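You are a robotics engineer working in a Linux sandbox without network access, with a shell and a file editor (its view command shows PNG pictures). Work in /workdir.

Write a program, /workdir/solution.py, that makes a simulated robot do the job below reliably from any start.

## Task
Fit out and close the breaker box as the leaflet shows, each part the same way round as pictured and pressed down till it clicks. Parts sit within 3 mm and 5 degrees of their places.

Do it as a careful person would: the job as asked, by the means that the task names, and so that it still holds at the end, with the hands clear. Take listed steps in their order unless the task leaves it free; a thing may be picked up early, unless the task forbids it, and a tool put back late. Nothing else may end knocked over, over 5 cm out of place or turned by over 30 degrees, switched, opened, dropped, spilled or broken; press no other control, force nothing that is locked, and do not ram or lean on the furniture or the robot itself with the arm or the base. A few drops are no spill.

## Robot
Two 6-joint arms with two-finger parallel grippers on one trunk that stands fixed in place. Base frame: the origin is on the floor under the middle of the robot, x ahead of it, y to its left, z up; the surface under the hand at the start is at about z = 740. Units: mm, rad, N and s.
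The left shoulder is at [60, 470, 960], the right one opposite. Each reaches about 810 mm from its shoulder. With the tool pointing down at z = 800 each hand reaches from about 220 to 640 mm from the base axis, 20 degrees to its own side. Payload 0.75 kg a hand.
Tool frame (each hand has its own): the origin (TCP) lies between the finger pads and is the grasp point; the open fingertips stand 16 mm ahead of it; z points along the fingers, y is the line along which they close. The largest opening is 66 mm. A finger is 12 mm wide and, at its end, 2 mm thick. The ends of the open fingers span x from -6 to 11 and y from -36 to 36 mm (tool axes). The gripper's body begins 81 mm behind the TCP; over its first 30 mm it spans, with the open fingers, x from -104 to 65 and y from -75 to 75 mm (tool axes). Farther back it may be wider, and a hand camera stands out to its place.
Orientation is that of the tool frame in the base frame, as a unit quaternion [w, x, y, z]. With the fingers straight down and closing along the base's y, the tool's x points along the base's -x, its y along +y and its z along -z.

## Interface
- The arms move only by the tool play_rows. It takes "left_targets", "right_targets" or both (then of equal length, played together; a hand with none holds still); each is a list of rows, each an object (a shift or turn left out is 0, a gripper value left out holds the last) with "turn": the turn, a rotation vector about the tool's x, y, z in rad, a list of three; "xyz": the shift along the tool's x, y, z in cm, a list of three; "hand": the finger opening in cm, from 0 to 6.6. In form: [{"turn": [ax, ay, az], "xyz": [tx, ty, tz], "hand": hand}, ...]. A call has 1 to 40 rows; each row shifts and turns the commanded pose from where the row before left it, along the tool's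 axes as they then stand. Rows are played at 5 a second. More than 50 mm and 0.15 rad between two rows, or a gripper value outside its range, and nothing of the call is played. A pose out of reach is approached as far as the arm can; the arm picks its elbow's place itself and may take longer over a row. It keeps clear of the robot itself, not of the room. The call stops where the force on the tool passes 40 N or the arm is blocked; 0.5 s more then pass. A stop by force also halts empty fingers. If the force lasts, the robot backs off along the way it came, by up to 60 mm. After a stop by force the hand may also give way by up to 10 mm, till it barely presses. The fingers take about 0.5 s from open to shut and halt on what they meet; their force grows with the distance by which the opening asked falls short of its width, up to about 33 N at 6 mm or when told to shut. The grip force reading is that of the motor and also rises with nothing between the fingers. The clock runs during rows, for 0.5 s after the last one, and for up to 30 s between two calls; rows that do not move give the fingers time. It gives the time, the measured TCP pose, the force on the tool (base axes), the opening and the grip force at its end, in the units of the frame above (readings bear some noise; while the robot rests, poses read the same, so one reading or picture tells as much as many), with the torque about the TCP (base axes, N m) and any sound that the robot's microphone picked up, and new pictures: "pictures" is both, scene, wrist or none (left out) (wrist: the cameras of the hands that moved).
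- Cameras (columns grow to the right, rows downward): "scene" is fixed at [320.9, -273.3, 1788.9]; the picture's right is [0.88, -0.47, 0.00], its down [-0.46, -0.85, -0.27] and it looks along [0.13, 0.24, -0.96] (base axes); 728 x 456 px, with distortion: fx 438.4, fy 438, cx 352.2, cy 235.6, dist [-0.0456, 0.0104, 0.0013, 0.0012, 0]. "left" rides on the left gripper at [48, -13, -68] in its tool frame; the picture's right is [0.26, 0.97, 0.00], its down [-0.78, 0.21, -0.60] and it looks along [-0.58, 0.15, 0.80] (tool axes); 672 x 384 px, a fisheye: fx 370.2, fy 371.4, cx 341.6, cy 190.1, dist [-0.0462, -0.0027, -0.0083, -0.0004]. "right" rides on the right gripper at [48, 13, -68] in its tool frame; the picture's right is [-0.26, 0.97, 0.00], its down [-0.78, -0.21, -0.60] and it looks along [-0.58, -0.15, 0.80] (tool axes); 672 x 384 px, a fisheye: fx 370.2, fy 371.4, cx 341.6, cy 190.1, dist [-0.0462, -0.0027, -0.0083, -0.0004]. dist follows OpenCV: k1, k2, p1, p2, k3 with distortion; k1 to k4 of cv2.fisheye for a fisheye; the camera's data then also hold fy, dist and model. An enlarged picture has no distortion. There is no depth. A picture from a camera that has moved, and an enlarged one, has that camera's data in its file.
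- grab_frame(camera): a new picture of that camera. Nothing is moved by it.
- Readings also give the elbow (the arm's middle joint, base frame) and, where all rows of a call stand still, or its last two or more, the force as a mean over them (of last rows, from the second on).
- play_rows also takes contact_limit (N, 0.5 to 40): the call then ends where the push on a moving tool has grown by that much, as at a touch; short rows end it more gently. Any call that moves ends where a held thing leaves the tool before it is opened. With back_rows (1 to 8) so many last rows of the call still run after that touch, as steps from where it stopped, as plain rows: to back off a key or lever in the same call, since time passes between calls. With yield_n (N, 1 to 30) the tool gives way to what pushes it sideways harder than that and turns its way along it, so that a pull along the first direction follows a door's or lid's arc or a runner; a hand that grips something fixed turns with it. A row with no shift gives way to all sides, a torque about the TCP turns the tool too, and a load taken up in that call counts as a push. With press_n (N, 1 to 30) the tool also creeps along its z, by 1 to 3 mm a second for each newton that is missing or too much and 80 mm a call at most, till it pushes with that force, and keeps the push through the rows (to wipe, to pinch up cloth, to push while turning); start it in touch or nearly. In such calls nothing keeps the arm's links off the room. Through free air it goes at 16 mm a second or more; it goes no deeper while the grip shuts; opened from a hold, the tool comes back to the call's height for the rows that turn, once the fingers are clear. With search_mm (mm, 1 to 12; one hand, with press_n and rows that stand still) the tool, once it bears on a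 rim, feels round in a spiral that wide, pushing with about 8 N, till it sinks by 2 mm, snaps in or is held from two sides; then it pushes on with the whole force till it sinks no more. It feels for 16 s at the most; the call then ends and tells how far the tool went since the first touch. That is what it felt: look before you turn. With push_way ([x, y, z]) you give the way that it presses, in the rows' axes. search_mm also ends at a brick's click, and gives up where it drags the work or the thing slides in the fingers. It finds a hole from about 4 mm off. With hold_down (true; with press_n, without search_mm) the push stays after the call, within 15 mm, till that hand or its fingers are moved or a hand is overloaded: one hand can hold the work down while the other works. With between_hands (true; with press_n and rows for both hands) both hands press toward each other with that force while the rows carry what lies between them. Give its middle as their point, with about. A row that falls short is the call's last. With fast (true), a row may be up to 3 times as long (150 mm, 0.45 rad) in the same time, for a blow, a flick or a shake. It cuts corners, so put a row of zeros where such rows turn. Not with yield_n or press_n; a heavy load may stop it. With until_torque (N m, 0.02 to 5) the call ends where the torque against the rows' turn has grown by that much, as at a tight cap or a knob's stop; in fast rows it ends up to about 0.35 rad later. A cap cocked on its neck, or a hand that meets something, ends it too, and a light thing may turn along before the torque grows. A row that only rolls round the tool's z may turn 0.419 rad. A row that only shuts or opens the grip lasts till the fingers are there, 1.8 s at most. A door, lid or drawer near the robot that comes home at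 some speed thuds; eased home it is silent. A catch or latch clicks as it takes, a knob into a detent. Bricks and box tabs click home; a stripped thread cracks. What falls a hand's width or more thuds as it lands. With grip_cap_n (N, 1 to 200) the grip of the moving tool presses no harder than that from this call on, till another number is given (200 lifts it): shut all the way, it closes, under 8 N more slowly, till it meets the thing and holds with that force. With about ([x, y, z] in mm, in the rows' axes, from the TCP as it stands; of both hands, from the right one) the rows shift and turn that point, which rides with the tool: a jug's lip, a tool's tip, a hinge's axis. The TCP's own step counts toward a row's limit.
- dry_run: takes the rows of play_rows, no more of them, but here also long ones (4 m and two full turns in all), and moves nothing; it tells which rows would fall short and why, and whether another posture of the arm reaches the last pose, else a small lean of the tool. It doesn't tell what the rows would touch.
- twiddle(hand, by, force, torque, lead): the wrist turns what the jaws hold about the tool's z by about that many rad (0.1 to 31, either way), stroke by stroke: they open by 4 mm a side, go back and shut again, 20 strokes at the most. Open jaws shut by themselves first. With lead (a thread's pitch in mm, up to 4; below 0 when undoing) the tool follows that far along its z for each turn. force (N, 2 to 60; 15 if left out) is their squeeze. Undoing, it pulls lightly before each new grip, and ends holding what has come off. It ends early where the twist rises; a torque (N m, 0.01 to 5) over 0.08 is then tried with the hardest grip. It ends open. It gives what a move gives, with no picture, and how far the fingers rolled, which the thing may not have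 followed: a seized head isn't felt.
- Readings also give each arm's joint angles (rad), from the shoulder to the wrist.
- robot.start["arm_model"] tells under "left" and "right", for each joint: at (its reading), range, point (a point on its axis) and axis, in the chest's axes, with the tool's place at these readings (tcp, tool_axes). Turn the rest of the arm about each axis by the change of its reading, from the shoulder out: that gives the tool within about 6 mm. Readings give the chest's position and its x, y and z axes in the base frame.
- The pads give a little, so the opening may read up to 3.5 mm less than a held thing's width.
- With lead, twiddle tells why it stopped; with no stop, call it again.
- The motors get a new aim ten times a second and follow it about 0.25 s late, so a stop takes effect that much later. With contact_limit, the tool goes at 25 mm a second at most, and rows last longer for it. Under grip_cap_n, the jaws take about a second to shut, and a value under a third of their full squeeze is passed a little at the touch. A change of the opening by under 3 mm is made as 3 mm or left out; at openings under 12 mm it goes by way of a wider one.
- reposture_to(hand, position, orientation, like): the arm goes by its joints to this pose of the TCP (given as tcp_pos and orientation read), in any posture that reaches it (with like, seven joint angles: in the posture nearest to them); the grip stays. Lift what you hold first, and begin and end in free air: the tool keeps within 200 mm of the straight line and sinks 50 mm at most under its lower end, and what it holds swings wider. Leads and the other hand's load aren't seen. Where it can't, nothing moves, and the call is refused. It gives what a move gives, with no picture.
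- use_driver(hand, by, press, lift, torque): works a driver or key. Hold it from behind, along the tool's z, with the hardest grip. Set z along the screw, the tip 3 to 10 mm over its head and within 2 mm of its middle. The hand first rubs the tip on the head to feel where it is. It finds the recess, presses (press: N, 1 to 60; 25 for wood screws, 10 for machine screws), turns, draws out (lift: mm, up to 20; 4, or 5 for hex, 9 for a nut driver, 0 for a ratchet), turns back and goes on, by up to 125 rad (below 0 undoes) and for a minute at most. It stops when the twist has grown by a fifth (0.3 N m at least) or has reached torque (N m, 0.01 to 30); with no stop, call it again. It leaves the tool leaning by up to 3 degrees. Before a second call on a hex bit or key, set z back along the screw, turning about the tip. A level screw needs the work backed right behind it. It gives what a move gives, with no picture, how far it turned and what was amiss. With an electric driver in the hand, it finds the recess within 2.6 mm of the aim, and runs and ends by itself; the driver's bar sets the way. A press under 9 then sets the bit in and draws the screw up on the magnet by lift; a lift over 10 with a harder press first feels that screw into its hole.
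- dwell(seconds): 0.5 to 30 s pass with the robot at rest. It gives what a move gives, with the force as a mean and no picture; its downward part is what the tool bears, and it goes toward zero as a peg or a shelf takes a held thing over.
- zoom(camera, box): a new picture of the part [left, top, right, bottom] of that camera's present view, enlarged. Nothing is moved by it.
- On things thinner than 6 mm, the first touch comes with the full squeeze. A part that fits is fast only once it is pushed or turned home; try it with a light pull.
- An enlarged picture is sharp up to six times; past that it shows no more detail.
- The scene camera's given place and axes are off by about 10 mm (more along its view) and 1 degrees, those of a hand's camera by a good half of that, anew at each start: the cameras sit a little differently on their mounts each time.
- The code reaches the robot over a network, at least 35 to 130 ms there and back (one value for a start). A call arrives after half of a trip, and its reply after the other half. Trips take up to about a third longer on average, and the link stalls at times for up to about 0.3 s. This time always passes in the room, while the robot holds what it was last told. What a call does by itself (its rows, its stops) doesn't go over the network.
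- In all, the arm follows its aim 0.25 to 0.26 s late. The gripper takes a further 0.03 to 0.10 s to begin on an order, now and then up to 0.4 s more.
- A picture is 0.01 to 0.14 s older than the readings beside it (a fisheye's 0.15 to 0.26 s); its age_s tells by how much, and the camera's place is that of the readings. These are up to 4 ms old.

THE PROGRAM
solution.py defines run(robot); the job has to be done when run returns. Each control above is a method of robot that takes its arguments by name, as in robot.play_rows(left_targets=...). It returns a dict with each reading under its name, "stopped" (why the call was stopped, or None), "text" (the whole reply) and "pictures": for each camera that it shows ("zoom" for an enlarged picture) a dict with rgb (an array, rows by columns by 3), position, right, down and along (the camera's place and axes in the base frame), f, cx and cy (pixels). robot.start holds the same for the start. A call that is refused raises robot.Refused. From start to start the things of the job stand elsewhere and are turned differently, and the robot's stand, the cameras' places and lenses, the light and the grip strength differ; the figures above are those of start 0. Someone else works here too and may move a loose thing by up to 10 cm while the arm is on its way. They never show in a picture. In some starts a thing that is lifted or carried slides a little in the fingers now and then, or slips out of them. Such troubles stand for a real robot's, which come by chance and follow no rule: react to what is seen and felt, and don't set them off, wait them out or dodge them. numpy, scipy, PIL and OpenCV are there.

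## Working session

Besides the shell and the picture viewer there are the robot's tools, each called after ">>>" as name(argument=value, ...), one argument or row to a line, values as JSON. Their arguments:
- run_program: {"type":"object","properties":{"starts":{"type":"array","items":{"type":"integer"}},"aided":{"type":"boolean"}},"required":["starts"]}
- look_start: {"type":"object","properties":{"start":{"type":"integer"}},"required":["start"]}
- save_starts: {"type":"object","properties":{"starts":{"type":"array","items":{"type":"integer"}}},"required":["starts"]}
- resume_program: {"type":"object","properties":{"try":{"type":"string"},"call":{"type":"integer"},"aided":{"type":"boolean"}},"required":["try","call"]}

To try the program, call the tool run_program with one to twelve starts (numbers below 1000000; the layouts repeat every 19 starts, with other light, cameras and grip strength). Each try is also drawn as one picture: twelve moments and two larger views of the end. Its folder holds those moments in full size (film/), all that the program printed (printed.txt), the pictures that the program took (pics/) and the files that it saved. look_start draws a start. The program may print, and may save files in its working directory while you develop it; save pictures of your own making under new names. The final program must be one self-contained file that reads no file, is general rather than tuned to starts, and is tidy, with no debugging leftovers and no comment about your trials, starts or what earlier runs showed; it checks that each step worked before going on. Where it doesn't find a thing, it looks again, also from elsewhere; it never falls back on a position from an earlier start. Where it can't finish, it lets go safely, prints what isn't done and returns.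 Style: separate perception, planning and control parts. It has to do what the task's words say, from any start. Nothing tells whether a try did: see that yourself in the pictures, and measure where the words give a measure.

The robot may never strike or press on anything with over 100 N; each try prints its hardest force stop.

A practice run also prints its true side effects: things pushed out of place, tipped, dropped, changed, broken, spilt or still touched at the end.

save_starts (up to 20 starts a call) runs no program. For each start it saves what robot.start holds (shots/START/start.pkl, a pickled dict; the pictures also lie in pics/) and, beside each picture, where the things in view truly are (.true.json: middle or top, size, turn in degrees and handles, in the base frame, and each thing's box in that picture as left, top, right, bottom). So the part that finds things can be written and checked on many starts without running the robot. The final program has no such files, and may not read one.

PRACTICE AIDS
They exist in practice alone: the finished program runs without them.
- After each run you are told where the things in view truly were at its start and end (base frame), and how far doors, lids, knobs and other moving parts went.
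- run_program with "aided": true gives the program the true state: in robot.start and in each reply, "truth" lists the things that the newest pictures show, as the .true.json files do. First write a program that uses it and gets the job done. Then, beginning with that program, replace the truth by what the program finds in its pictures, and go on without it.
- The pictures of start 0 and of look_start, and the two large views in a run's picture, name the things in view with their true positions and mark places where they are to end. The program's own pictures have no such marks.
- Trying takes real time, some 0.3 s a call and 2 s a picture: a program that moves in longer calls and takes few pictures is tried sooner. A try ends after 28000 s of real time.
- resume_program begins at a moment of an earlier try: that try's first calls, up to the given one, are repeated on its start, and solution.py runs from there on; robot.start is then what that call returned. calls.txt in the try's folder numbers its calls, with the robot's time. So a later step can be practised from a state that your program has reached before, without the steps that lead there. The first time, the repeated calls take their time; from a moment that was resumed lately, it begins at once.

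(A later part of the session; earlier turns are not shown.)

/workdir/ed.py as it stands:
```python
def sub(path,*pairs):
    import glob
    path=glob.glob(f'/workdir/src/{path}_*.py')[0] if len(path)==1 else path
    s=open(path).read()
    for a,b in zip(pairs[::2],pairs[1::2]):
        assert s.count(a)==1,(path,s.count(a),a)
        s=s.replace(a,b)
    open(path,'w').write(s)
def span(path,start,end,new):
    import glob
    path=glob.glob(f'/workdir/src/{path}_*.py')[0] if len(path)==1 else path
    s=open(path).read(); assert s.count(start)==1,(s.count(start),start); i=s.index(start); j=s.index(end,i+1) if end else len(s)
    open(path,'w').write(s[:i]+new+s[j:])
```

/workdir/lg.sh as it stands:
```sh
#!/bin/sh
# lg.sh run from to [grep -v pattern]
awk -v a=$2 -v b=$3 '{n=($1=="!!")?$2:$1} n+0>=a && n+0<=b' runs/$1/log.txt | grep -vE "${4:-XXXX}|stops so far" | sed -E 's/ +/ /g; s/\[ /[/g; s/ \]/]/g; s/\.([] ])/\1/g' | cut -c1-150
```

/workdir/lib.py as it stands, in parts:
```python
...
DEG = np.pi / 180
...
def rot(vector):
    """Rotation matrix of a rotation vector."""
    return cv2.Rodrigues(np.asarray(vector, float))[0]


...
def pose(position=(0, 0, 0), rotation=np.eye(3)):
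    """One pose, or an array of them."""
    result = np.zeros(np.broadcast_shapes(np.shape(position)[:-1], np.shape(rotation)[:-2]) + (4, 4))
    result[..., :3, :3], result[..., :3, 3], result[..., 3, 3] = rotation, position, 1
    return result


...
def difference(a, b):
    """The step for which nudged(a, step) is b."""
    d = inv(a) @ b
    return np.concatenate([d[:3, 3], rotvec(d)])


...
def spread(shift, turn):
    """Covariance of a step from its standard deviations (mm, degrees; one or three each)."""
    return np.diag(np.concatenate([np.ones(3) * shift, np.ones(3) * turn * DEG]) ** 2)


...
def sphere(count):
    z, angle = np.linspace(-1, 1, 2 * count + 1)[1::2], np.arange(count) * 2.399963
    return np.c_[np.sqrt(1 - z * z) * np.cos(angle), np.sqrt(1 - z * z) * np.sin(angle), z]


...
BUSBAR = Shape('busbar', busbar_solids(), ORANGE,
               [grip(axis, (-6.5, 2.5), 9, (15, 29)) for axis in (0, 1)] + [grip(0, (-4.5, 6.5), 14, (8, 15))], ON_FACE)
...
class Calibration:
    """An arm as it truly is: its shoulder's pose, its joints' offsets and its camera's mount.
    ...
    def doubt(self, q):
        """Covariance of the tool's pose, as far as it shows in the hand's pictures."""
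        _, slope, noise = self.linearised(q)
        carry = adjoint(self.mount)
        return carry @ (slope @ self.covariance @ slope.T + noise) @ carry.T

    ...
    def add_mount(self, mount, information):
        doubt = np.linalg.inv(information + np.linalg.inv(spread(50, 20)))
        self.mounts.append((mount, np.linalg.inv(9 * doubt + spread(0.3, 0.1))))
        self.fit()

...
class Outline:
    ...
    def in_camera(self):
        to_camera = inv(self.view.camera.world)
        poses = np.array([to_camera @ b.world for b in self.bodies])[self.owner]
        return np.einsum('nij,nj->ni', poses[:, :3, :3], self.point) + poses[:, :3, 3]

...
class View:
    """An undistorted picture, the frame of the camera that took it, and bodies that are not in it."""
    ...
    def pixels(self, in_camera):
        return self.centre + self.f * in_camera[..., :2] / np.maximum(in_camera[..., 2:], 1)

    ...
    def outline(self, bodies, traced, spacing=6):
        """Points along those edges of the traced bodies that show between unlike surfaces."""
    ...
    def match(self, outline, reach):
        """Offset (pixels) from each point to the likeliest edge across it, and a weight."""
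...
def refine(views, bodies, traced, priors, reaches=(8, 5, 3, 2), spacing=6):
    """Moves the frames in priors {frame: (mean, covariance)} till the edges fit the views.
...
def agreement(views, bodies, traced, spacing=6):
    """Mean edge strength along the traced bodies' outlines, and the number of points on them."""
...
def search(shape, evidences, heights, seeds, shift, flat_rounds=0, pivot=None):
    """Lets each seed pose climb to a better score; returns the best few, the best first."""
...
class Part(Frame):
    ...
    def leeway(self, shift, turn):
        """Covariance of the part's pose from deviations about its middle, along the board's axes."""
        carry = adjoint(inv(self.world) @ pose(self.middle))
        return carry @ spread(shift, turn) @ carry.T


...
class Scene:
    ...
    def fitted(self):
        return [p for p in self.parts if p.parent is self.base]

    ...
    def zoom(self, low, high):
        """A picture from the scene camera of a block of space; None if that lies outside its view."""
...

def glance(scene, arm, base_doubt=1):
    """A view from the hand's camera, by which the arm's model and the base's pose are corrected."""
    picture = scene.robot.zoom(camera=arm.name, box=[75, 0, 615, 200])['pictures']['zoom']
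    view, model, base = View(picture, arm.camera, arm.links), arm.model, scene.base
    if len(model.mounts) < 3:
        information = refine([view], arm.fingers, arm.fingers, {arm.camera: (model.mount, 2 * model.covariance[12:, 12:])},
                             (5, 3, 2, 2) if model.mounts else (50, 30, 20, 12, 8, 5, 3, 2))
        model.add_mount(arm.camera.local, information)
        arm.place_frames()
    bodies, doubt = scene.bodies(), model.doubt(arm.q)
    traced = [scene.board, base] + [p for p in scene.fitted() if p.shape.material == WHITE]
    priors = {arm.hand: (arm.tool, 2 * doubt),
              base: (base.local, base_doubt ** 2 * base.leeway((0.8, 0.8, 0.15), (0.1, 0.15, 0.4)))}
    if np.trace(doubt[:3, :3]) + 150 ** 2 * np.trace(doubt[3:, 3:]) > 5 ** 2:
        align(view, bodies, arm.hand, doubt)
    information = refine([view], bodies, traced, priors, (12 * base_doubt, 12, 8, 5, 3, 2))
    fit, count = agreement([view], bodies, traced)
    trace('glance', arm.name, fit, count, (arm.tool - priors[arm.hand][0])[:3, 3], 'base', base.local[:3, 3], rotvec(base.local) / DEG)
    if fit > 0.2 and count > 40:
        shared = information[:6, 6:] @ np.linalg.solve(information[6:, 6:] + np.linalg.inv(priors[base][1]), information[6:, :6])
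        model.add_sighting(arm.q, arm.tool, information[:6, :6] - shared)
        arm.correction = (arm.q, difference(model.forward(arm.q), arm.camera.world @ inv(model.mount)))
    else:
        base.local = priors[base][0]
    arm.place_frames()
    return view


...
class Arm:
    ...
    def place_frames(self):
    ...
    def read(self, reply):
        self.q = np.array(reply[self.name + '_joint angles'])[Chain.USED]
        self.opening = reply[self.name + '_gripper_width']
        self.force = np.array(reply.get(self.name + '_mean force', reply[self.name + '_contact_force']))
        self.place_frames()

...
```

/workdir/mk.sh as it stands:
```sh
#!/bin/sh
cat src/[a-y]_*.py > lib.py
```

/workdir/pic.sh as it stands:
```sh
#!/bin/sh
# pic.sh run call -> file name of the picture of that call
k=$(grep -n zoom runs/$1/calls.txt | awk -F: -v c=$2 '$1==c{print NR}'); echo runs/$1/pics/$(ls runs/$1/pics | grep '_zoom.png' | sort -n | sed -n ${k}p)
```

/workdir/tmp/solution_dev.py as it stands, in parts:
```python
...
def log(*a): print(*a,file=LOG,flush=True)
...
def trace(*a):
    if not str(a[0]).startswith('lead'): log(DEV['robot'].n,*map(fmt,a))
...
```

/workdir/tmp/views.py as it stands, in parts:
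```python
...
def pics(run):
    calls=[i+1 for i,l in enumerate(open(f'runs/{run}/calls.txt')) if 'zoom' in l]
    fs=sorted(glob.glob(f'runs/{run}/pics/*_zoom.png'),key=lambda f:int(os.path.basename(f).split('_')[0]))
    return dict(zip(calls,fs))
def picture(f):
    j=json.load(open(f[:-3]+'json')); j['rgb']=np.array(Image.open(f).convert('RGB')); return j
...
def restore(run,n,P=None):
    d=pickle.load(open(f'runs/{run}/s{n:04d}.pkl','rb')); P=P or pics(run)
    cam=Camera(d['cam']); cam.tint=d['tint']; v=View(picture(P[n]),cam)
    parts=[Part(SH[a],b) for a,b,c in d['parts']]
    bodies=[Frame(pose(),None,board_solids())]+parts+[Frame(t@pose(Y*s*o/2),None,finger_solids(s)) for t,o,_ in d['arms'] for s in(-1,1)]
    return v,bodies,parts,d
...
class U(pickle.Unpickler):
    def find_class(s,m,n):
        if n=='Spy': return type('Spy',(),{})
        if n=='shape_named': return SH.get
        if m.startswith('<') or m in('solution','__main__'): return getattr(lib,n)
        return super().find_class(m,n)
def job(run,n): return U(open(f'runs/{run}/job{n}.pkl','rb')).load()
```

View /workdir/tmp/m.png

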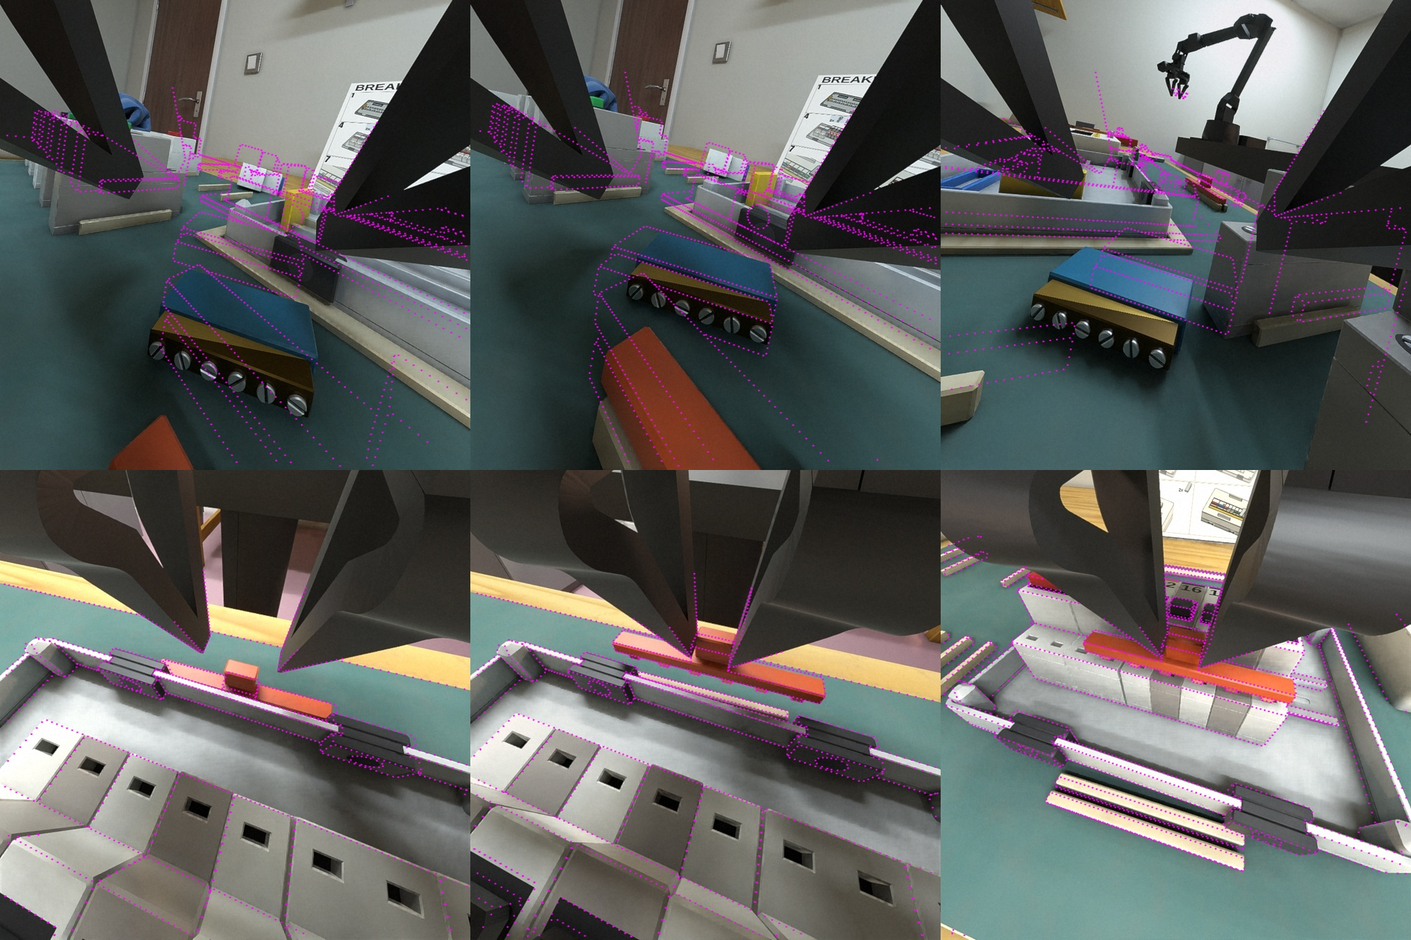

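```bash
cd /workdir && grep glance runs/027_start97/log.txt | head -22 | cut -c1-60 | sed -E 's/ +/ /g' | paste - - ; cat > tmp/x.py <<'E'
exec(open('tmp/views.py').read())
lib.trace=lambda *a:0
FL=pose(1.25*X,rot(Z*np.pi))@pose(-1.25*X)
for f in sorted(glob.glob('runs/02[57]*/log.txt')):
    run=f.split('/')[1]; P=pics(run); out=[]
    for l in open(f):
        m=re.match(r'(\d+) +(lying|carrying) <busbar',l)
        if not m: continue
        v,bodies,parts,d=restore(run,int(m[1]),P); p=[p for p in parts if p.shape is BUSBAR][0]; s0=p.local; r=[]
        for s in (s0,s0@FL):
            b=0
            for dx in (-1.6,0,1.6):
                p.local=st=s@pose(dx*X); refine([v],bodies,[p],{p:(st,p.leeway((1.5,1.5,1),(3,3,3)))},(12,8,5,3,2),4); b=max(b,agreement([v],bodies,[p],4)[0])
            r.append(b)
        out.append(f'{m[2][0]} {r[0]:.2f}/{r[1]:.2f}')
    if out: print(run[:3],run[9:],*out,sep='  ')
E
python3 - < tmp/x.py
```

```text
36 glance left 0.46 1073 [ 14.2 -14.4 -8.7] base [55.2 -0.1	39 glance left 0.14 1006 [ 1.3 0.3 -0. ] base [55.1 -0.1 0
42 glance left 0.13 1141 [1. 2.3 0.8] base [54.4 -0.4 -0. ]	45 glance left 0.41 501 [7. 7.5 1.8] base [55.2 -0. -0. ] 
48 glance left 0.51 930 [-3.3 -5.8 1.7] base [54.9 0. 0.	51 glance left 0.18 970 [-0.1 5.2 -0.4] base [54.2 -0.5 0.
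54 glance left 0.45 1131 [2. 0. 0.2] base [55.1 -0.1 0. ]	61 glance right 0.55 891 [ 4.2 1.2 -1.4] base [55.2 -0. 0
64 glance right 0.52 1114 [-2. 0.7 -1.5] base [55.2 -0.2 -	67 glance right 0.55 1103 [-1.3 1.2 -1.2] base [55.1 0. 
70 glance right 0.52 157 [ 0.2 -0.5 -0. ] base [55.2 -0.1 0	76 glance right 0.50 32 [-3.5 0.4 0.2] base [55.2 -0.1 0.
85 glance right 0.47 35 [-2.9 0.1 0.2] base [55.2 -0.1 0.	89 glance right 0.48 23 [-1. -0.2 -0.5] base [55.2 -0.1 0.
102 glance right 0.48 60 [-1.4 0.1 0. ] base [55.2 -0.1 0	111 glance right 0.49 62 [-0.4 -0. 0. ] base [55.2 -0.1 0
116 glance right 0.53 575 [-0.7 0.5 -0.4] base [55.1 0.1 	139 glance right 0.38 38 [ 0. 0.2 -0.3] base [55.1 0.1 0
147 glance right 0.30 35 [-0.3 0.2 -0.1] base [55.1 0.1 0	151 glance right 0.47 8 [-0. -0. -0.] base [55.1 -0.1 0. ] 
163 glance right 0.15 8 [-0.3 0.3 -0.6] base [55.1 0.1 0.	172 glance right 0.38 9 [-0.4 0.5 -1. ] base [55.1 0.1 0.
025  37  l 0.52/0.43  c 0.46/0.42  c 0.39/0.35
025  50  l 0.53/0.43  c 0.46/0.43  c 0.54/0.49  l 0.48/0.47  c 0.50/0.38  c 0.50/0.38
025  54  l 0.34/0.23  c 0.54/0.39  c 0.38/0.24  l 0.55/0.45  l 0.49/0.40  c 0.52/0.47  c 0.39/0.36
025  57  l 0.40/0.33  c 0.27/0.20  c 0.29/0.21  l 0.43/0.38  c 0.39/0.37  c 0.37/0.34  l 0.49/0.40  c 0.42/0.38  c 0.47/0.39  l 0.44/0.33  c 0.34/0.31  c 0.25/0.22  c 0.25/0.22
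025  62  l 0.49/0.30  c 0.58/0.36  c 0.45/0.26
025  65  l 0.48/0.39  c 0.32/0.30  c 0.31/0.29  c 0.32/0.33
025  69  l 0.52/0.40  c 0.43/0.39  c 0.46/0.45  l 0.51/0.46  c 0.51/0.45  c 0.34/0.30
025  77  l 0.48/0.27  c 0.41/0.31  c 0.34/0.26
025  85  l 0.45/0.37  c 0.43/0.40  c 0.35/0.33  c 0.36/0.33
027  101  l 0.46/0.36  c 0.29/0.29  c 0.36/0.33  c 0.30/0.30
027  102  l 0.55/0.49  c 0.37/0.35  c 0.37/0.33  c 0.37/0.34
027  105  l 0.51/0.42  c 0.41/0.41  c 0.34/0.33
027  106  l 0.48/0.38  c 0.34/0.33  c 0.32/0.31  c 0.32/0.31
027  108  l 0.36/0.29  c 0.34/0.27  c 0.38/0.31  l 0.49/0.43  c 0.44/0.35  c 0.38/0.34  l 0.48/0.39  c 0.43/0.36  c 0.40/0.35
027  111  l 0.46/0.39  c 0.39/0.35  c 0.42/0.41  l 0.39/0.39  c 0.41/0.37  c 0.31/0.27
027  112  l 0.35/0.40  c 0.43/0.43  c 0.38/0.43
027  95  l 0.47/0.40  c 0.47/0.45  c 0.49/0.48  l 0.34/0.36  c 0.37/0.24  c 0.45/0.29  c 0.43/0.26
027  98  l 0.44/0.33  c 0.42/0.39  c 0.28/0.24  c 0.33/0.30
027  99  l 0.49/0.37  c 0.33/0.33  c 0.37/0.33
```

```bash
cd /workdir && cat > tmp/fing.py <<'E'
exec(open('tmp/views.py').read())
lib.trace=lambda *a:0
def cases(pat):
  for f in sorted(glob.glob(pat)):
    run=f.split('/')[1]; js=sorted(int(re.search(r'job(\d+)',j)[1]) for j in glob.glob(f'runs/{run}/job*.pkl'))
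    if not js: continue
    try: J=job(run,js[-1]); P=pics(run)
    except Exception as e: continue
    L=open(f).read()
    for a in J.scene.arms:
        m=re.search(r'(\d+) glance '+a.name,L)
        if not m or int(m[1])>90 or int(m[1]) not in P: continue
        final=a.model.mount; a.opening=66; a.place_frames(); a.camera.local=a.model.nominal[1]; a.camera.tint=None
        yield run,a,View(picture(P[int(m[1])]),a.camera,a.links),final
E
cat > tmp/x.py <<'E'
exec(open('tmp/fing.py').read())
R=[]
for run,a,v,final in cases('runs/02[3457]*/log.txt'):
    m=a.camera.local
    refine([v],a.fingers,a.fingers,{a.camera:(m,2*spread(5,0.5))},(50,30,20,12,8,5,3,2))
    ag=[agreement([v],a.fingers,[f])[0] for f in a.fingers]; d=difference(m,a.camera.local)/np.r_[1,1,1,DEG,DEG,DEG]; R.append(np.r_[min(ag),d])
    if min(ag)<0.4 or abs(d[:3]).max()>9: print(run,a.name,np.round(ag,2),d.round(1))
    if run=='027_start97' and a.name=='left':
        im=v.rgb.copy()
        for c,col in((a.camera.local,(255,0,255)),(m,(255,255,0))):
            a.camera.local=c
            for p in v.pixels(v.outline(a.fingers,a.fingers).in_camera()): cv2.circle(im,tuple(int(x) for x in p),1,col,-1)
        cv2.imwrite('tmp/m.png',im[::-1,::-1,::-1])
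R=np.array(R); print(len(R),np.percentile(R[:,0],[2,10,50]),R[:,1:].std(0))
E
python3 - < tmp/x.py
```

```text
023_start52 left [0.43 0.04] [ 1.   4.   3.   0.1 -0.1  0.2]
023_start52 right [0.48 0.39] [ 1.7 -1.  -1.5  0.1 -0.1  1. ]
023_start53 left [0.13 0.39] [-2.3  7.2  8.5 -0.1  0.1 -0.2]
023_start58 left [0.43 0.44] [  2.9  -1.5 -10.8   0.2   0.   -0.3]
023_start66 left [0.47 0.39] [ 8.7 -0.2 -4.7 -0.2  0.2 -0.1]
024_start50 left [0.46 0.37] [ 2.5  0.8  8.  -0.2 -0.  -0.2]
024_start54 left [0.46 0.3 ] [ 1.7  1.7 -6.8  0.1 -0.1 -0.1]
024_start73 left [0.49 0.47] [ 2.2  6.1 11.  -0.   0.1 -0. ]
024_start74 left [0.44 0.39] [ 7.  -2.  -4.   0.   0.1  0.1]
024_start82 left [0.44 0.44] [ 2.2 -8.7 12.3 -0.1 -0.  -0.2]
024_start85 left [0.44 0.5 ] [ 1.5 -5.8  9.8 -0.1  0.2 -0.2]
025_start50 left [0.46 0.38] [ 2.5  0.8  8.1 -0.1 -0.  -0.2]
025_start54 left [0.46 0.38] [ 1.7  1.8 -6.8  0.2 -0.1 -0.1]
025_start57 left [0.51 0.38] [ 3.1  3.6 -2.7 -0.2  0.  -0.6]
025_start65 left [0.47 0.38] [ 3.3  1.8 -3.6  0.   0.1 -0.1]
025_start73 left [0.49 0.45] [ 2.3  6.1 11.1 -0.   0.1 -0. ]
025_start85 left [0.44 0.49] [ 1.5 -5.8  9.8 -0.1  0.2 -0.2]
56 [0.14 0.38 0.45] [3.09 3.73 5.62 0.16 0.14 0.31]
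```

View /workdir/tmp/m.png

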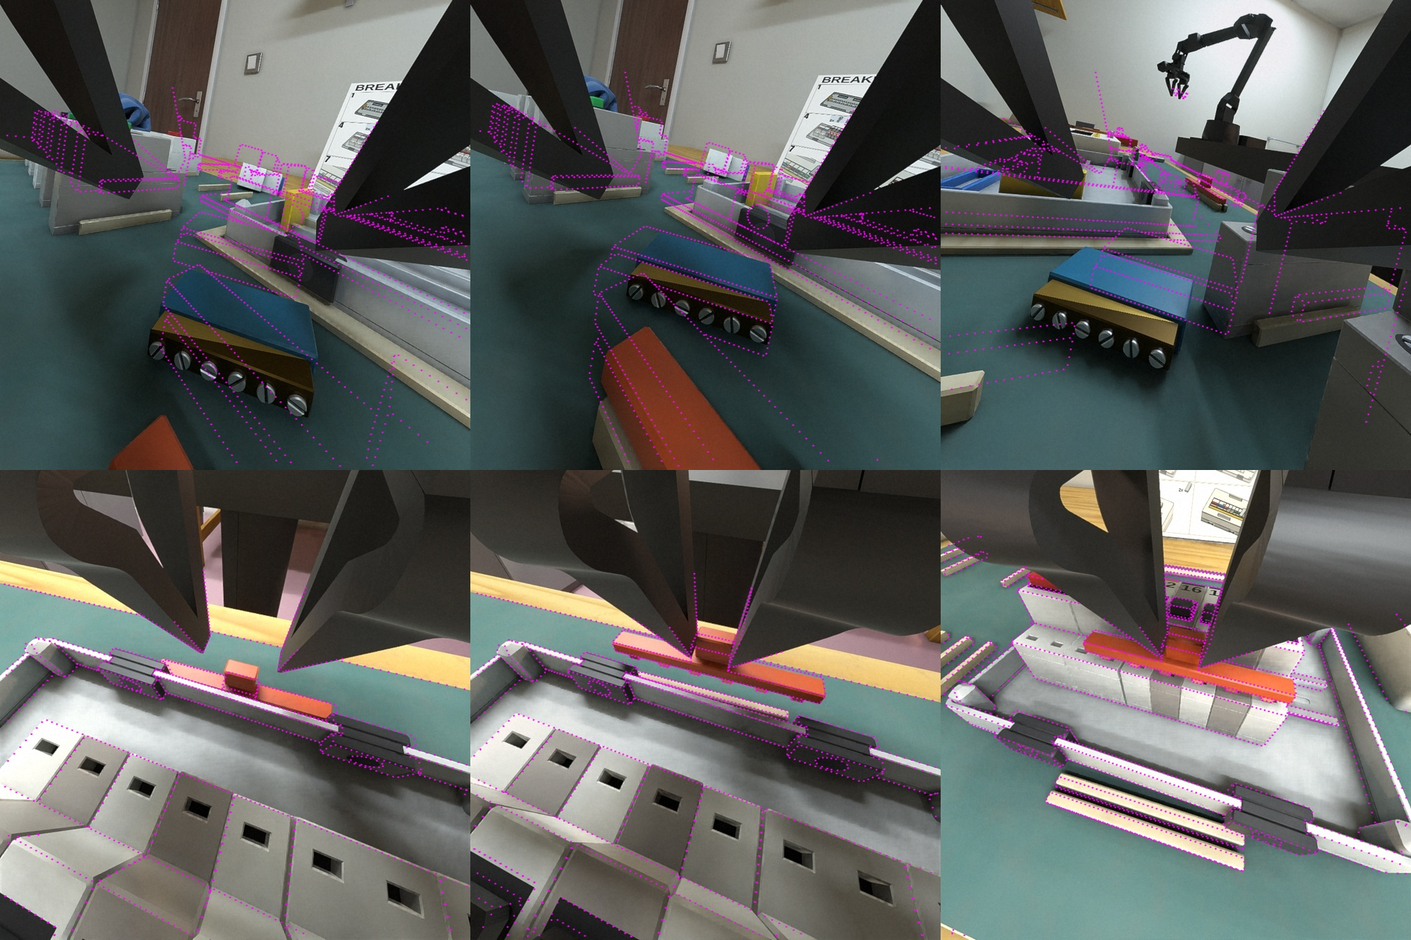

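```bash
cd /workdir && sed -i "s/        if n=='Spy': return type('Spy',(),{})/        if n=='Spy' or 'Refused' in n: return type('Spy',(Exception,) if n!='Spy' else (),{})/" tmp/views.py && cat > tmp/e.py <<'E'
from ed import *
span('f',"def glance(scene, arm, base_doubt=1):","    bodies, doubt = scene.bodies(), model.doubt(arm.q)",'''def find_fingers(arm, view):
    """Tells the arm's model how its camera sits on its mount, if the outlines of both fingers can be fitted."""
    model, results = arm.model, []
    prior = {arm.camera: (model.nominal[1], spread(7, 0.7))}
    starts = [model.mount] + [model.nominal[1] @ pose(radius * way) for radius in (6, 12) for way in sphere(2 * radius)]
    for arm.camera.local in starts:
        information = refine([view], arm.fingers, arm.fingers, prior,
                             (5, 3, 2, 2) if model.mounts and not results else (40, 30, 20, 12, 8, 5, 3, 2))
        results.append((min(agreement([view], arm.fingers, [f])[0] for f in arm.fingers), arm.camera.local, information))
        if results[-1][0] > 0.33:
            break
    fit, mount, information = max(results, key=lambda r: r[0])
    trace('fingers', arm.name, fit, len(results), difference(model.nominal[1], mount)[:3])
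    if fit > 0.24:
        model.add_mount(mount, information)
    arm.place_frames()


def glance(scene, arm, base_doubt=1):
    """A view from the hand's camera, by which the arm's model and the base's pose are corrected."""
    picture = scene.robot.zoom(camera=arm.name, box=[75, 0, 615, 200])['pictures']['zoom']
    view, model, base = View(picture, arm.camera, arm.links), arm.model, scene.base
    if len(model.mounts) < 3 and not arm.load:
        find_fingers(arm, view)
''')
E
python3 - < tmp/e.py; ./mk.sh; cat > tmp/x.py <<'E'
exec(open('tmp/fing.py').read())
R=[]
for run,a,v,final in cases('runs/0[12][34579]*/log.txt'):
    lib.trace=lambda *x:R.append(x)
    a.model=Calibration(a.chain,*a.model.nominal); t=time.time(); find_fingers(a,v); x=R[-1]
    if x[3]>1 or x[2]<0.33: print(run,a.name,round(x[2],2),x[3],x[4].round(1),'final',difference(a.model.nominal[1],final)[:3].round(1),round(time.time()-t,1))
print(len(R))
E
python3 - < tmp/x.py; python3 - <<'E'
import glob,re,numpy as np
for f in sorted(glob.glob('/workdir/runs/02[57]*/log.txt')):
    G=[(int(m[1]),m[2],float(m[3]),int(m[4])) for m in re.finditer(r'(\d+) glance (\w+) (\S+) (\d+)',open(f).read())]
    B=[f'{n}{a[0]}:{x}/{c}' for n,a,x,c in G if x<0.25 and c>80]
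    if B: print(f[14:27],len(B),*B[:8])
E
```

```text
019_start43 left 0.43 3 [-4.3  7.3 10. ] final [-4.5  7.1  9.9] 0.1
023_start52 left 0.05 37 [0.7 3.6 4.2] final [-3.3 -1.5 17.8] 0.6
023_start53 left 0.42 5 [ 0.5  4.2 16.1] final [ 0.3  4.  15.3] 0.1
024_start54 left 0.3 37 [ 1.7  1.7 -6.8] final [ 2.1  2.2 -7.2] 0.6
027_start111 left 0.42 2 [  1.1  -6.4 -18.7] final [  1.   -6.1 -19.5] 0.0
027_start97 left 0.08 37 [-0.9 12.9  6.3] final [ 4.1 -3.5 14.6] 0.6
96
025_start54/l 3 383l:0.24/128 927l:0.24/896 988l:0.24/1234
025_start73/l 18 356l:0.19/488 360l:0.14/541 385l:0.17/514 398l:0.19/371 419r:0.17/495 448l:0.22/623 560r:0.13/491 568r:0.13/317
025_start85/l 2 387r:0.21/102 395r:0.21/104
027_start101/ 1 1707r:0.24/318
027_start111/ 1 419l:0.21/192
027_start97/l 16 39l:0.14/1006 42l:0.13/1141 51l:0.18/970 256l:0.05/582 281l:0.05/607 347l:0.05/591 413l:0.06/659 477l:0.08/646
```

```bash
cd /workdir && grep -E "=====|SETBACK" runs/027_start101/log.txt | sed -E 's/ real=.*mem=[0-9]+//' | tail -16 | tr '\n' ';'; echo; a=$(grep "=====.*blanking" runs/027_start101/log.txt | head -1 | cut -d' ' -f1); ./lg.sh 027_start101 $a $((a+330)) "glance|held|  fit|lower|travel|stray|lifted 30|at grasp|shift in" | cut -c1-110 | head -90
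```

```text
648 ===== t=900 cover;705 ===== t=995 blanking plate;828 SETBACK the blanking plate does not click ;871 SETBACK the fingers did not take hold as planned ;1004 ===== t=1378 blanking plate;1108 SETBACK no blanking plate is to be seen ;1215 SETBACK the blanking plate had to be pushed free ;1335 SETBACK no blanking plate is to be seen ;1401 SETBACK the blanking plate is not where it was ;1522 SETBACK no blanking plate is to be seen ;1596 SETBACK the blanking plate is not where it was ;1707 SETBACK the blanking plate is not where it was ;1737 SETBACK the blanking plate is not where it was ;1862 SETBACK no blanking plate is to be seen ;1988 SETBACK the blanking plate is not where it was ;1988 ===== t=2331 nest;
705 ===== t=995 real=1344 cpu=76 mem=258 blanking plate
707 base? 0.53 0.50 [-0.5 0.1 0] <base [54 1 20] t0/0 err [-0.4 0.1 0.6] dy-0> v707
715 lying <blankin [-134 -406 7] t4/0 err [0.2 0.8 0.9] dy0> v715 right 50.00 2.55
721 gripped 50.00 48.80 [-0.4 0.4 -0.5]
724 carrying <blankin [-135 -407 37] t3/0 err [0.5 0.1 0.7] dy-0> v724
724 put True [54.4 -71.1 66.5] [-0 0 1]
731 carrying <blankin [55 -73 80] t0/4 err [0.4 -1 -0.3] dy-0> v731
734 lined up [-0.3 -0.1 -0.8]
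738 press 10.00 [0.2 0.9 2.2] [-5.5 -5.7 14.2] 48.80
739 press 14.00 [0.4 0.5 1.5] [-2.8 -2 16] 48.80
740 press 18.00 [-0.4 -0.4 0] [-1.4 -1.9 20.2] 48.80
741 press 22.00 [-0 -1 -0.6] [-13.5 -10.4 21.7] 48.80
745 base? 0.56 0.52 [-0.1 0.1 0] <base [54 1 20] t0/0 err [-0.3 0.3 0.6] dy-0> v745
747 carrying <blankin [54 -70 84] t0/14 err [0 -1.1 -2.4] dy-0> v747
751 carrying <blankin [55 -69 80] t1/15 err [-0.4 -1 -2.2] dy0> v751
751 lined up [0.6 0.6 1.4]
755 wiggle 0 [0.6 -0.5 5.9] [-12 -9.1 6.4] 48.80
756 wiggle 1.50 [-0.6 -3.2 -0.1] [21.1 17 -2.7] 48.80
757 press 10.00 [-0.4 -3.2 -0.2] [6.2 2.4 14.9] 48.80
758 press 14.00 [0 -3.4 -1] [-2.2 -4.1 18.8] 48.80
759 press 18.00 [-0.4 -3 -1.1] [11.6 9.1 21.7] 48.80
760 press 22.00 [0.3 -3.1 -0.4] [11.3 8.1 26.4] 48.80
761 press 26.00 [-0.2 -3.5 -1.5] [14.7 12.2 29.8] 48.80
765 base? 0.56 0.53 [0.3 -0.2 0] <base [54 1 20] t0/0 err [-0.3 0.4 0.6] dy-0> v765
767 carrying <blankin [54 -71 83] t1/10 err [-0.5 -0.9 -2.4] dy0> v767
771 carrying <blankin [55 -71 75] t1/10 err [-0.7 -1.1 -4.8] dy0> v771
772 lined up [0.1 0.5 -0.6]
776 press 10.00 [-0.1 -1.3 -3.4] [10.5 8.2 12.9] 48.80
777 press 14.00 [-0.2 -1 -4.5] [-4.9 -4.6 15.3] 48.80
778 press 18.00 [-0.2 -1.4 -4.1] [-0.3 -0.9 20.6] 48.80
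779 press 22.00 [-0.4 -1.7 -4.7] [5.7 5.3 22.6] 48.80
780 press 26.00 [0 -1.7 -4.9] [15 12.1 30] 48.80
 !! 781 ['stopped in row 2 (right hand): the force on the tool passed its limit at 40 N (the readings are from
784 carrying <blankin [54 -71 71] t1/7 err [-0.2 -0.6 -5.5] dy0> v784
784 seated? [0.3 -0.6 -0.9 0.6 -1.3 0]
800 press 10.00 [-1.1 2.2 -11.5] [5.2 -5.5 6.4] 0.00
801 press 13.83 [-0.4 1.9 -13.4] [-4.7 6 14.6] 0.00
802 press 17.67 [-0 2.4 -13.3] [-1.3 2.2 19.4] 0.00
803 press 21.50 [-0 2.4 -13.3] [0.9 -0.3 21.9] 0.00
804 press 25.33 [-1 2 -13.4] [-4.5 5 23.4] 0.00
805 press 29.17 [-0.5 2.4 -13.5] [-2.7 1.8 25.5] 0.00
806 press 33.00 [-0.8 2.3 -13.7] [-2.9 2.9 26.8] 0.00
820 press 10.00 [-2 1.9 -16.4] [-0.3 0.8 7.6] 0.00
821 press 13.83 [-1.4 0.9 -17.9] [-7.7 8 16.9] 0.00
822 press 17.67 [-1.6 0.7 -17.9] [2.9 -4.1 20.1] 0.00
823 press 21.50 [-1.5 0.8 -18] [-5.4 5 20.7] 0.00
824 press 25.33 [-1.7 1.2 -18.1] [-5.9 5.6 23.5] 0.00
825 press 29.17 [-1.6 0.5 -17.4] [-0.3 -0.6 24.8] 0.00
826 press 33.00 [-2.3 0.4 -18.8] [9.9 -12 26.4] 0.00
828 SETBACK the blanking plate does not click 
835 base? 0.57 0.53 [-0.2 -0.4 0] <base [53 2 20] t1> v835
844 survey v844 <blankin [-123 -326 6] t2/0 err [-0.6 -1.7 -0.1] dy0> <blankin [50 -70 77] t2/0 err [40.4 17.5
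846 base? 0.57 0.53 [-0.2 -0.4 0] <base [53 2 20] t1> v846
851 lying <blankin [51 -68 78] t90/0 err [40.8 20.3 69.2] dy-30> v851 left 50.00 0.99
859 lying <blankin [52 -70 76] t3/0 err [41.5 17.9 67] dy-30> v859 left 50.00 1.19
870 gripped 50.00 0.00 [1 0.8 0.9]
871 SETBACK the fingers did not take hold as planned 
878 base? 0.57 0.53 [-0.6 -0.2 0] <base [53 1 20] t1> v878
894 survey v894 <blankin [-123 -326 6] t2/0 err [-0.6 -1.7 -0.1] dy0>
906 search v906 <blankin [-123 -326 6] t2/0 err [-0.6 -1.7 -0.1] dy0>
917 search v917 <blankin [-123 -326 6] t2/0 err [-0.6 -1.7 -0.1] dy0>
924 search v924 <blankin [-123 -326 6] t2/0 err [-0.6 -1.7 -0.1] dy0>
931 search v931 <blankin [-123 -326 6] t2/0 err [-0.6 -1.7 -0.1] dy0>
942 search v942 <blankin [-123 -326 6] t2/0 err [-0.6 -1.7 -0.1] dy0>
949 search v949 <blankin [-123 -326 6] t2/0 err [-0.6 -1.7 -0.1] dy0>
954 search v954 <blankin [-123 -326 6] t2/0 err [-0.6 -1.7 -0.1] dy0>
961 search v961 <blankin [-123 -326 6] t2/0 err [-0.6 -1.7 -0.1] dy0>
970 search v970 <blankin [-123 -326 6] t2/0 err [-0.6 -1.7 -0.1] dy0>
975 search v975 <blankin [-123 -326 6] t2/0 err [-0.6 -1.7 -0.1] dy0>
976 base? 0.56 0.52 [0.4 0.4 0.1] <base [53 2 20] t0> v976
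980 lying <blankin [-123 -325 7] t5/0 err [-0.6 -1 1.2] dy-0> v980 right 50.00 2.66
986 gripped 50.00 48.80 [-0.4 -0.1 -0.2]
989 carrying <blankin [-123 -325 37] t5/0 err [0.3 -0.1 1] dy-0> v989
989 put True [53.5 -71.1 66.5] [-0 0 1]
996 carrying <blankin [52 -72 78] t0/5 err [0.1 -0.4 -0.1] dy0> v996
997 lined up [-0.1 -0.5 -1.2]
 !! 1001 ['heard: snap'] None
1001 press 10.00 [0.1 -1 -0.8] [-6.7 -6.4 13.8] 48.80
1004 ===== t=1378 real=1774 cpu=137 mem=258 blanking plate
1012 base? 0.57 0.53 [0.3 -0.2 0] <base [53 2 20] t1> v1012
1028 survey v1028
```

```bash
cd /workdir && cat > tmp/x.py <<'E'
import cv2,numpy as np,subprocess
ims=[cv2.resize(cv2.imread(f'runs/027_start101/v{n:04d}.jpg')[120:480,130:580],(500,400)) for n in (731,747,751,784,996)]
f=subprocess.check_output(['./pic.sh','027_start97','36']).decode().strip(); ims.append(cv2.resize(cv2.imread(f)[::-1,::-1],(500,400)))
cv2.imwrite('tmp/m.png',np.vstack([np.hstack(ims[:3]),np.hstack(ims[3:])]))
E
python3 - < tmp/x.py; grep -E "^(724|731|747|751|767|771|784|996) +held" runs/027_start101/log.txt; ./lg.sh 027_start101 734 738; python3 tmp/ins.py "blanking" "02[57]" | cut -c1-200 | head -40
```

```text
724   held 0.60 0.61 0.12 0.24 0.49 12.14
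731   held 0.50 0.53 0.42 0.15 0.86 1.62
747   held 0.40 0.41 0.13 0.28 0.36 24.18
751   held 0.44 0.44 0.13 0.26 0.26 23.58
767   held 0.33 0.43 0.20 0.37 2.40 24.13
771   held 0.35 0.49 0.15 0.39 2.52 22.94
784   held 0.47 0.48 0.07 0.23 0.81 22.82
996   held 0.44 0.56 0.40 0.51 1.43 1.79
734 lined up [-0.3 -0.1 -0.8]
735 lower 2.78 [1.4 0.6 4.3] [-0.3 -0.8 3.7]
736 lower 0.39 [0.6 0.7 2] [0.8 1.3 3.6]
737 lower -2.00 [0.7 1.3 1.9] [-12.1 -11.3 7]
738 press 10.00 [0.2 0.9 2.2] [-5.5 -5.7 14.2] 48.80
025/37 1143 bla r 541 L(0.9,-0.7,0)ppp*22[0.0,-0.7,-1.7]
025/37 1175 bla r 532 LL(0.5,-0.3,1)pp*18[0.3,-0.2,-1.0]
025/50 1452 bla r 540 L(-0.3,-0.7,-0)pp*18[-0.1,-0.6,-1.1]
025/50 1488 bla r 534 LL(-0.2,-0.5,0)pp*18[-0.6,-0.8,-2.3]
025/54 1168 bla r 574 L(-0.3,0.0,-1)ppp*22[-0.3,-0.3,-1.5]
025/54 1207 bla r 565 LL(0.7,0.6,2)ppppL(2.0,-0.4,2)w2pppppL(0.9,1.6,2)w2pp*18[1.3,0.5,0.5]
025/57 929 bla r 552 L(1.0,-0.5,1)pp*18[0.2,-0.5,-0.9]
025/57 962 bla r 545 LL(0.1,-0.5,-1)ppppL(1.4,-2.2,6)w7w-0pppppL(-0.1,-0.1,-2)ppp*22[0.7,-0.4,-4.3]
025/62 1982 bla r 566 L(0.7,-0.3,0)p*14[0.2,-0.0,-1.3]
025/62 2017 bla r 557 LL(-1.2,0.4,-1)pp*18[-1.1,-0.3,-3.0]
025/65 1189 bla r 554 L(2.0,-0.3,2)w0ppp*22[2.4,-1.0,-1.4]
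025/65 1224 bla r 530 LL(-0.3,0.5,0)pp*18[-0.5,0.5,-1.9]
025/69 1327 bla r 538 L(-1.2,-0.1,-0)p*14[-0.5,-0.8,-1.7]
025/69 1358 bla r 528 LL(0.5,-0.2,0)ppp*22[-0.7,-1.0,-2.1]
025/77 1024 bla r 569 L(0.4,-0.7,1)pp*18[-0.6,-0.8,-2.9]
025/77 1056 bla r 560 LL*(0.7,-0.3,1)p
025/85 1199 bla r 562 L(1.0,0.6,2)w2p*14[0.4,-0.3,-1.0]
025/85 1263 bla r 564 LL(1.0,-1.3,-1)ppp*22[0.7,-1.9,-2.9]oT(0.4,0.4,-2)pp*17[-0.3,-0.5,-3.4]
027/101 724 bla r 578 L(0.7,1.3,2)ppppL(1.1,-0.3,7)w6w-0pppppL(-0.5,0.4,-1)pppppTT(0.1,-0.6,-5)ppppppp(-0.2,0.5,-8)pppppppSB
027/101 989 bla r 576 L*(-0.0,-0.7,0)p
027/102 708 bla r 514 L(1.3,1.2,2)w1pppp*
027/102 744 bla r 510 LL(1.1,-0.6,1)ppp*22[0.3,-0.2,-0.9]
027/105 1179 bla r 541 L*(0.1,-0.3,0)p
027/105 1210 bla r 532 LL(0.5,-0.6,1)p*14[-0.6,-0.7,-2.0]
027/106 1098 bla r 552 L(0.9,-0.0,0)pp*18[0.7,-0.3,-1.0]
027/106 1130 bla r 546 LL(1.5,-0.6,1)pp*18[0.6,-0.5,0.1]
027/108 1109 bla r 561 L(0.5,-0.0,1)p*14[-0.8,-0.6,-1.3]
027/108 1142 bla r 550 LL(0.8,0.3,0)pp*18[1.7,-0.5,-0.8]
027/111 1135 bla r 568 L(0.6,0.4,0)pp*18[-0.1,-0.3,-1.2]
027/111 1171 bla r 563 LL(0.9,-0.3,2)ppp*22[1.0,-0.7,-0.5]
027/112 1081 bla r 552 L(1.4,0.0,2)pp*18[-0.5,-0.1,0.2]
027/112 1114 bla r 581 LL(-0.9,-0.7,0)pp*18[-1.3,-0.3,-1.6]
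027/95 1087 bla r 552 L(0.1,-0.1,0)pp*18[-1.0,-0.3,-2.8]
027/95 1120 bla r 549 LL(0.9,0.6,1)p*14[0.5,-0.8,-1.1]
027/98 1213 bla r 544 L(0.8,-0.9,-1)pp*18[0.4,-0.7,-2.8]
027/98 1247 bla r 538 LL(0.4,-1.3,1)pp*18[0.3,-1.8,-2.0]
027/99 752 bla r 564 L(0.4,1.1,2)pp*18[-0.6,-0.6,-1.9]
027/99 783 bla r 552 LL(0.2,-1.2,-1)pp*18[0.9,-1.0,-1.7]
```

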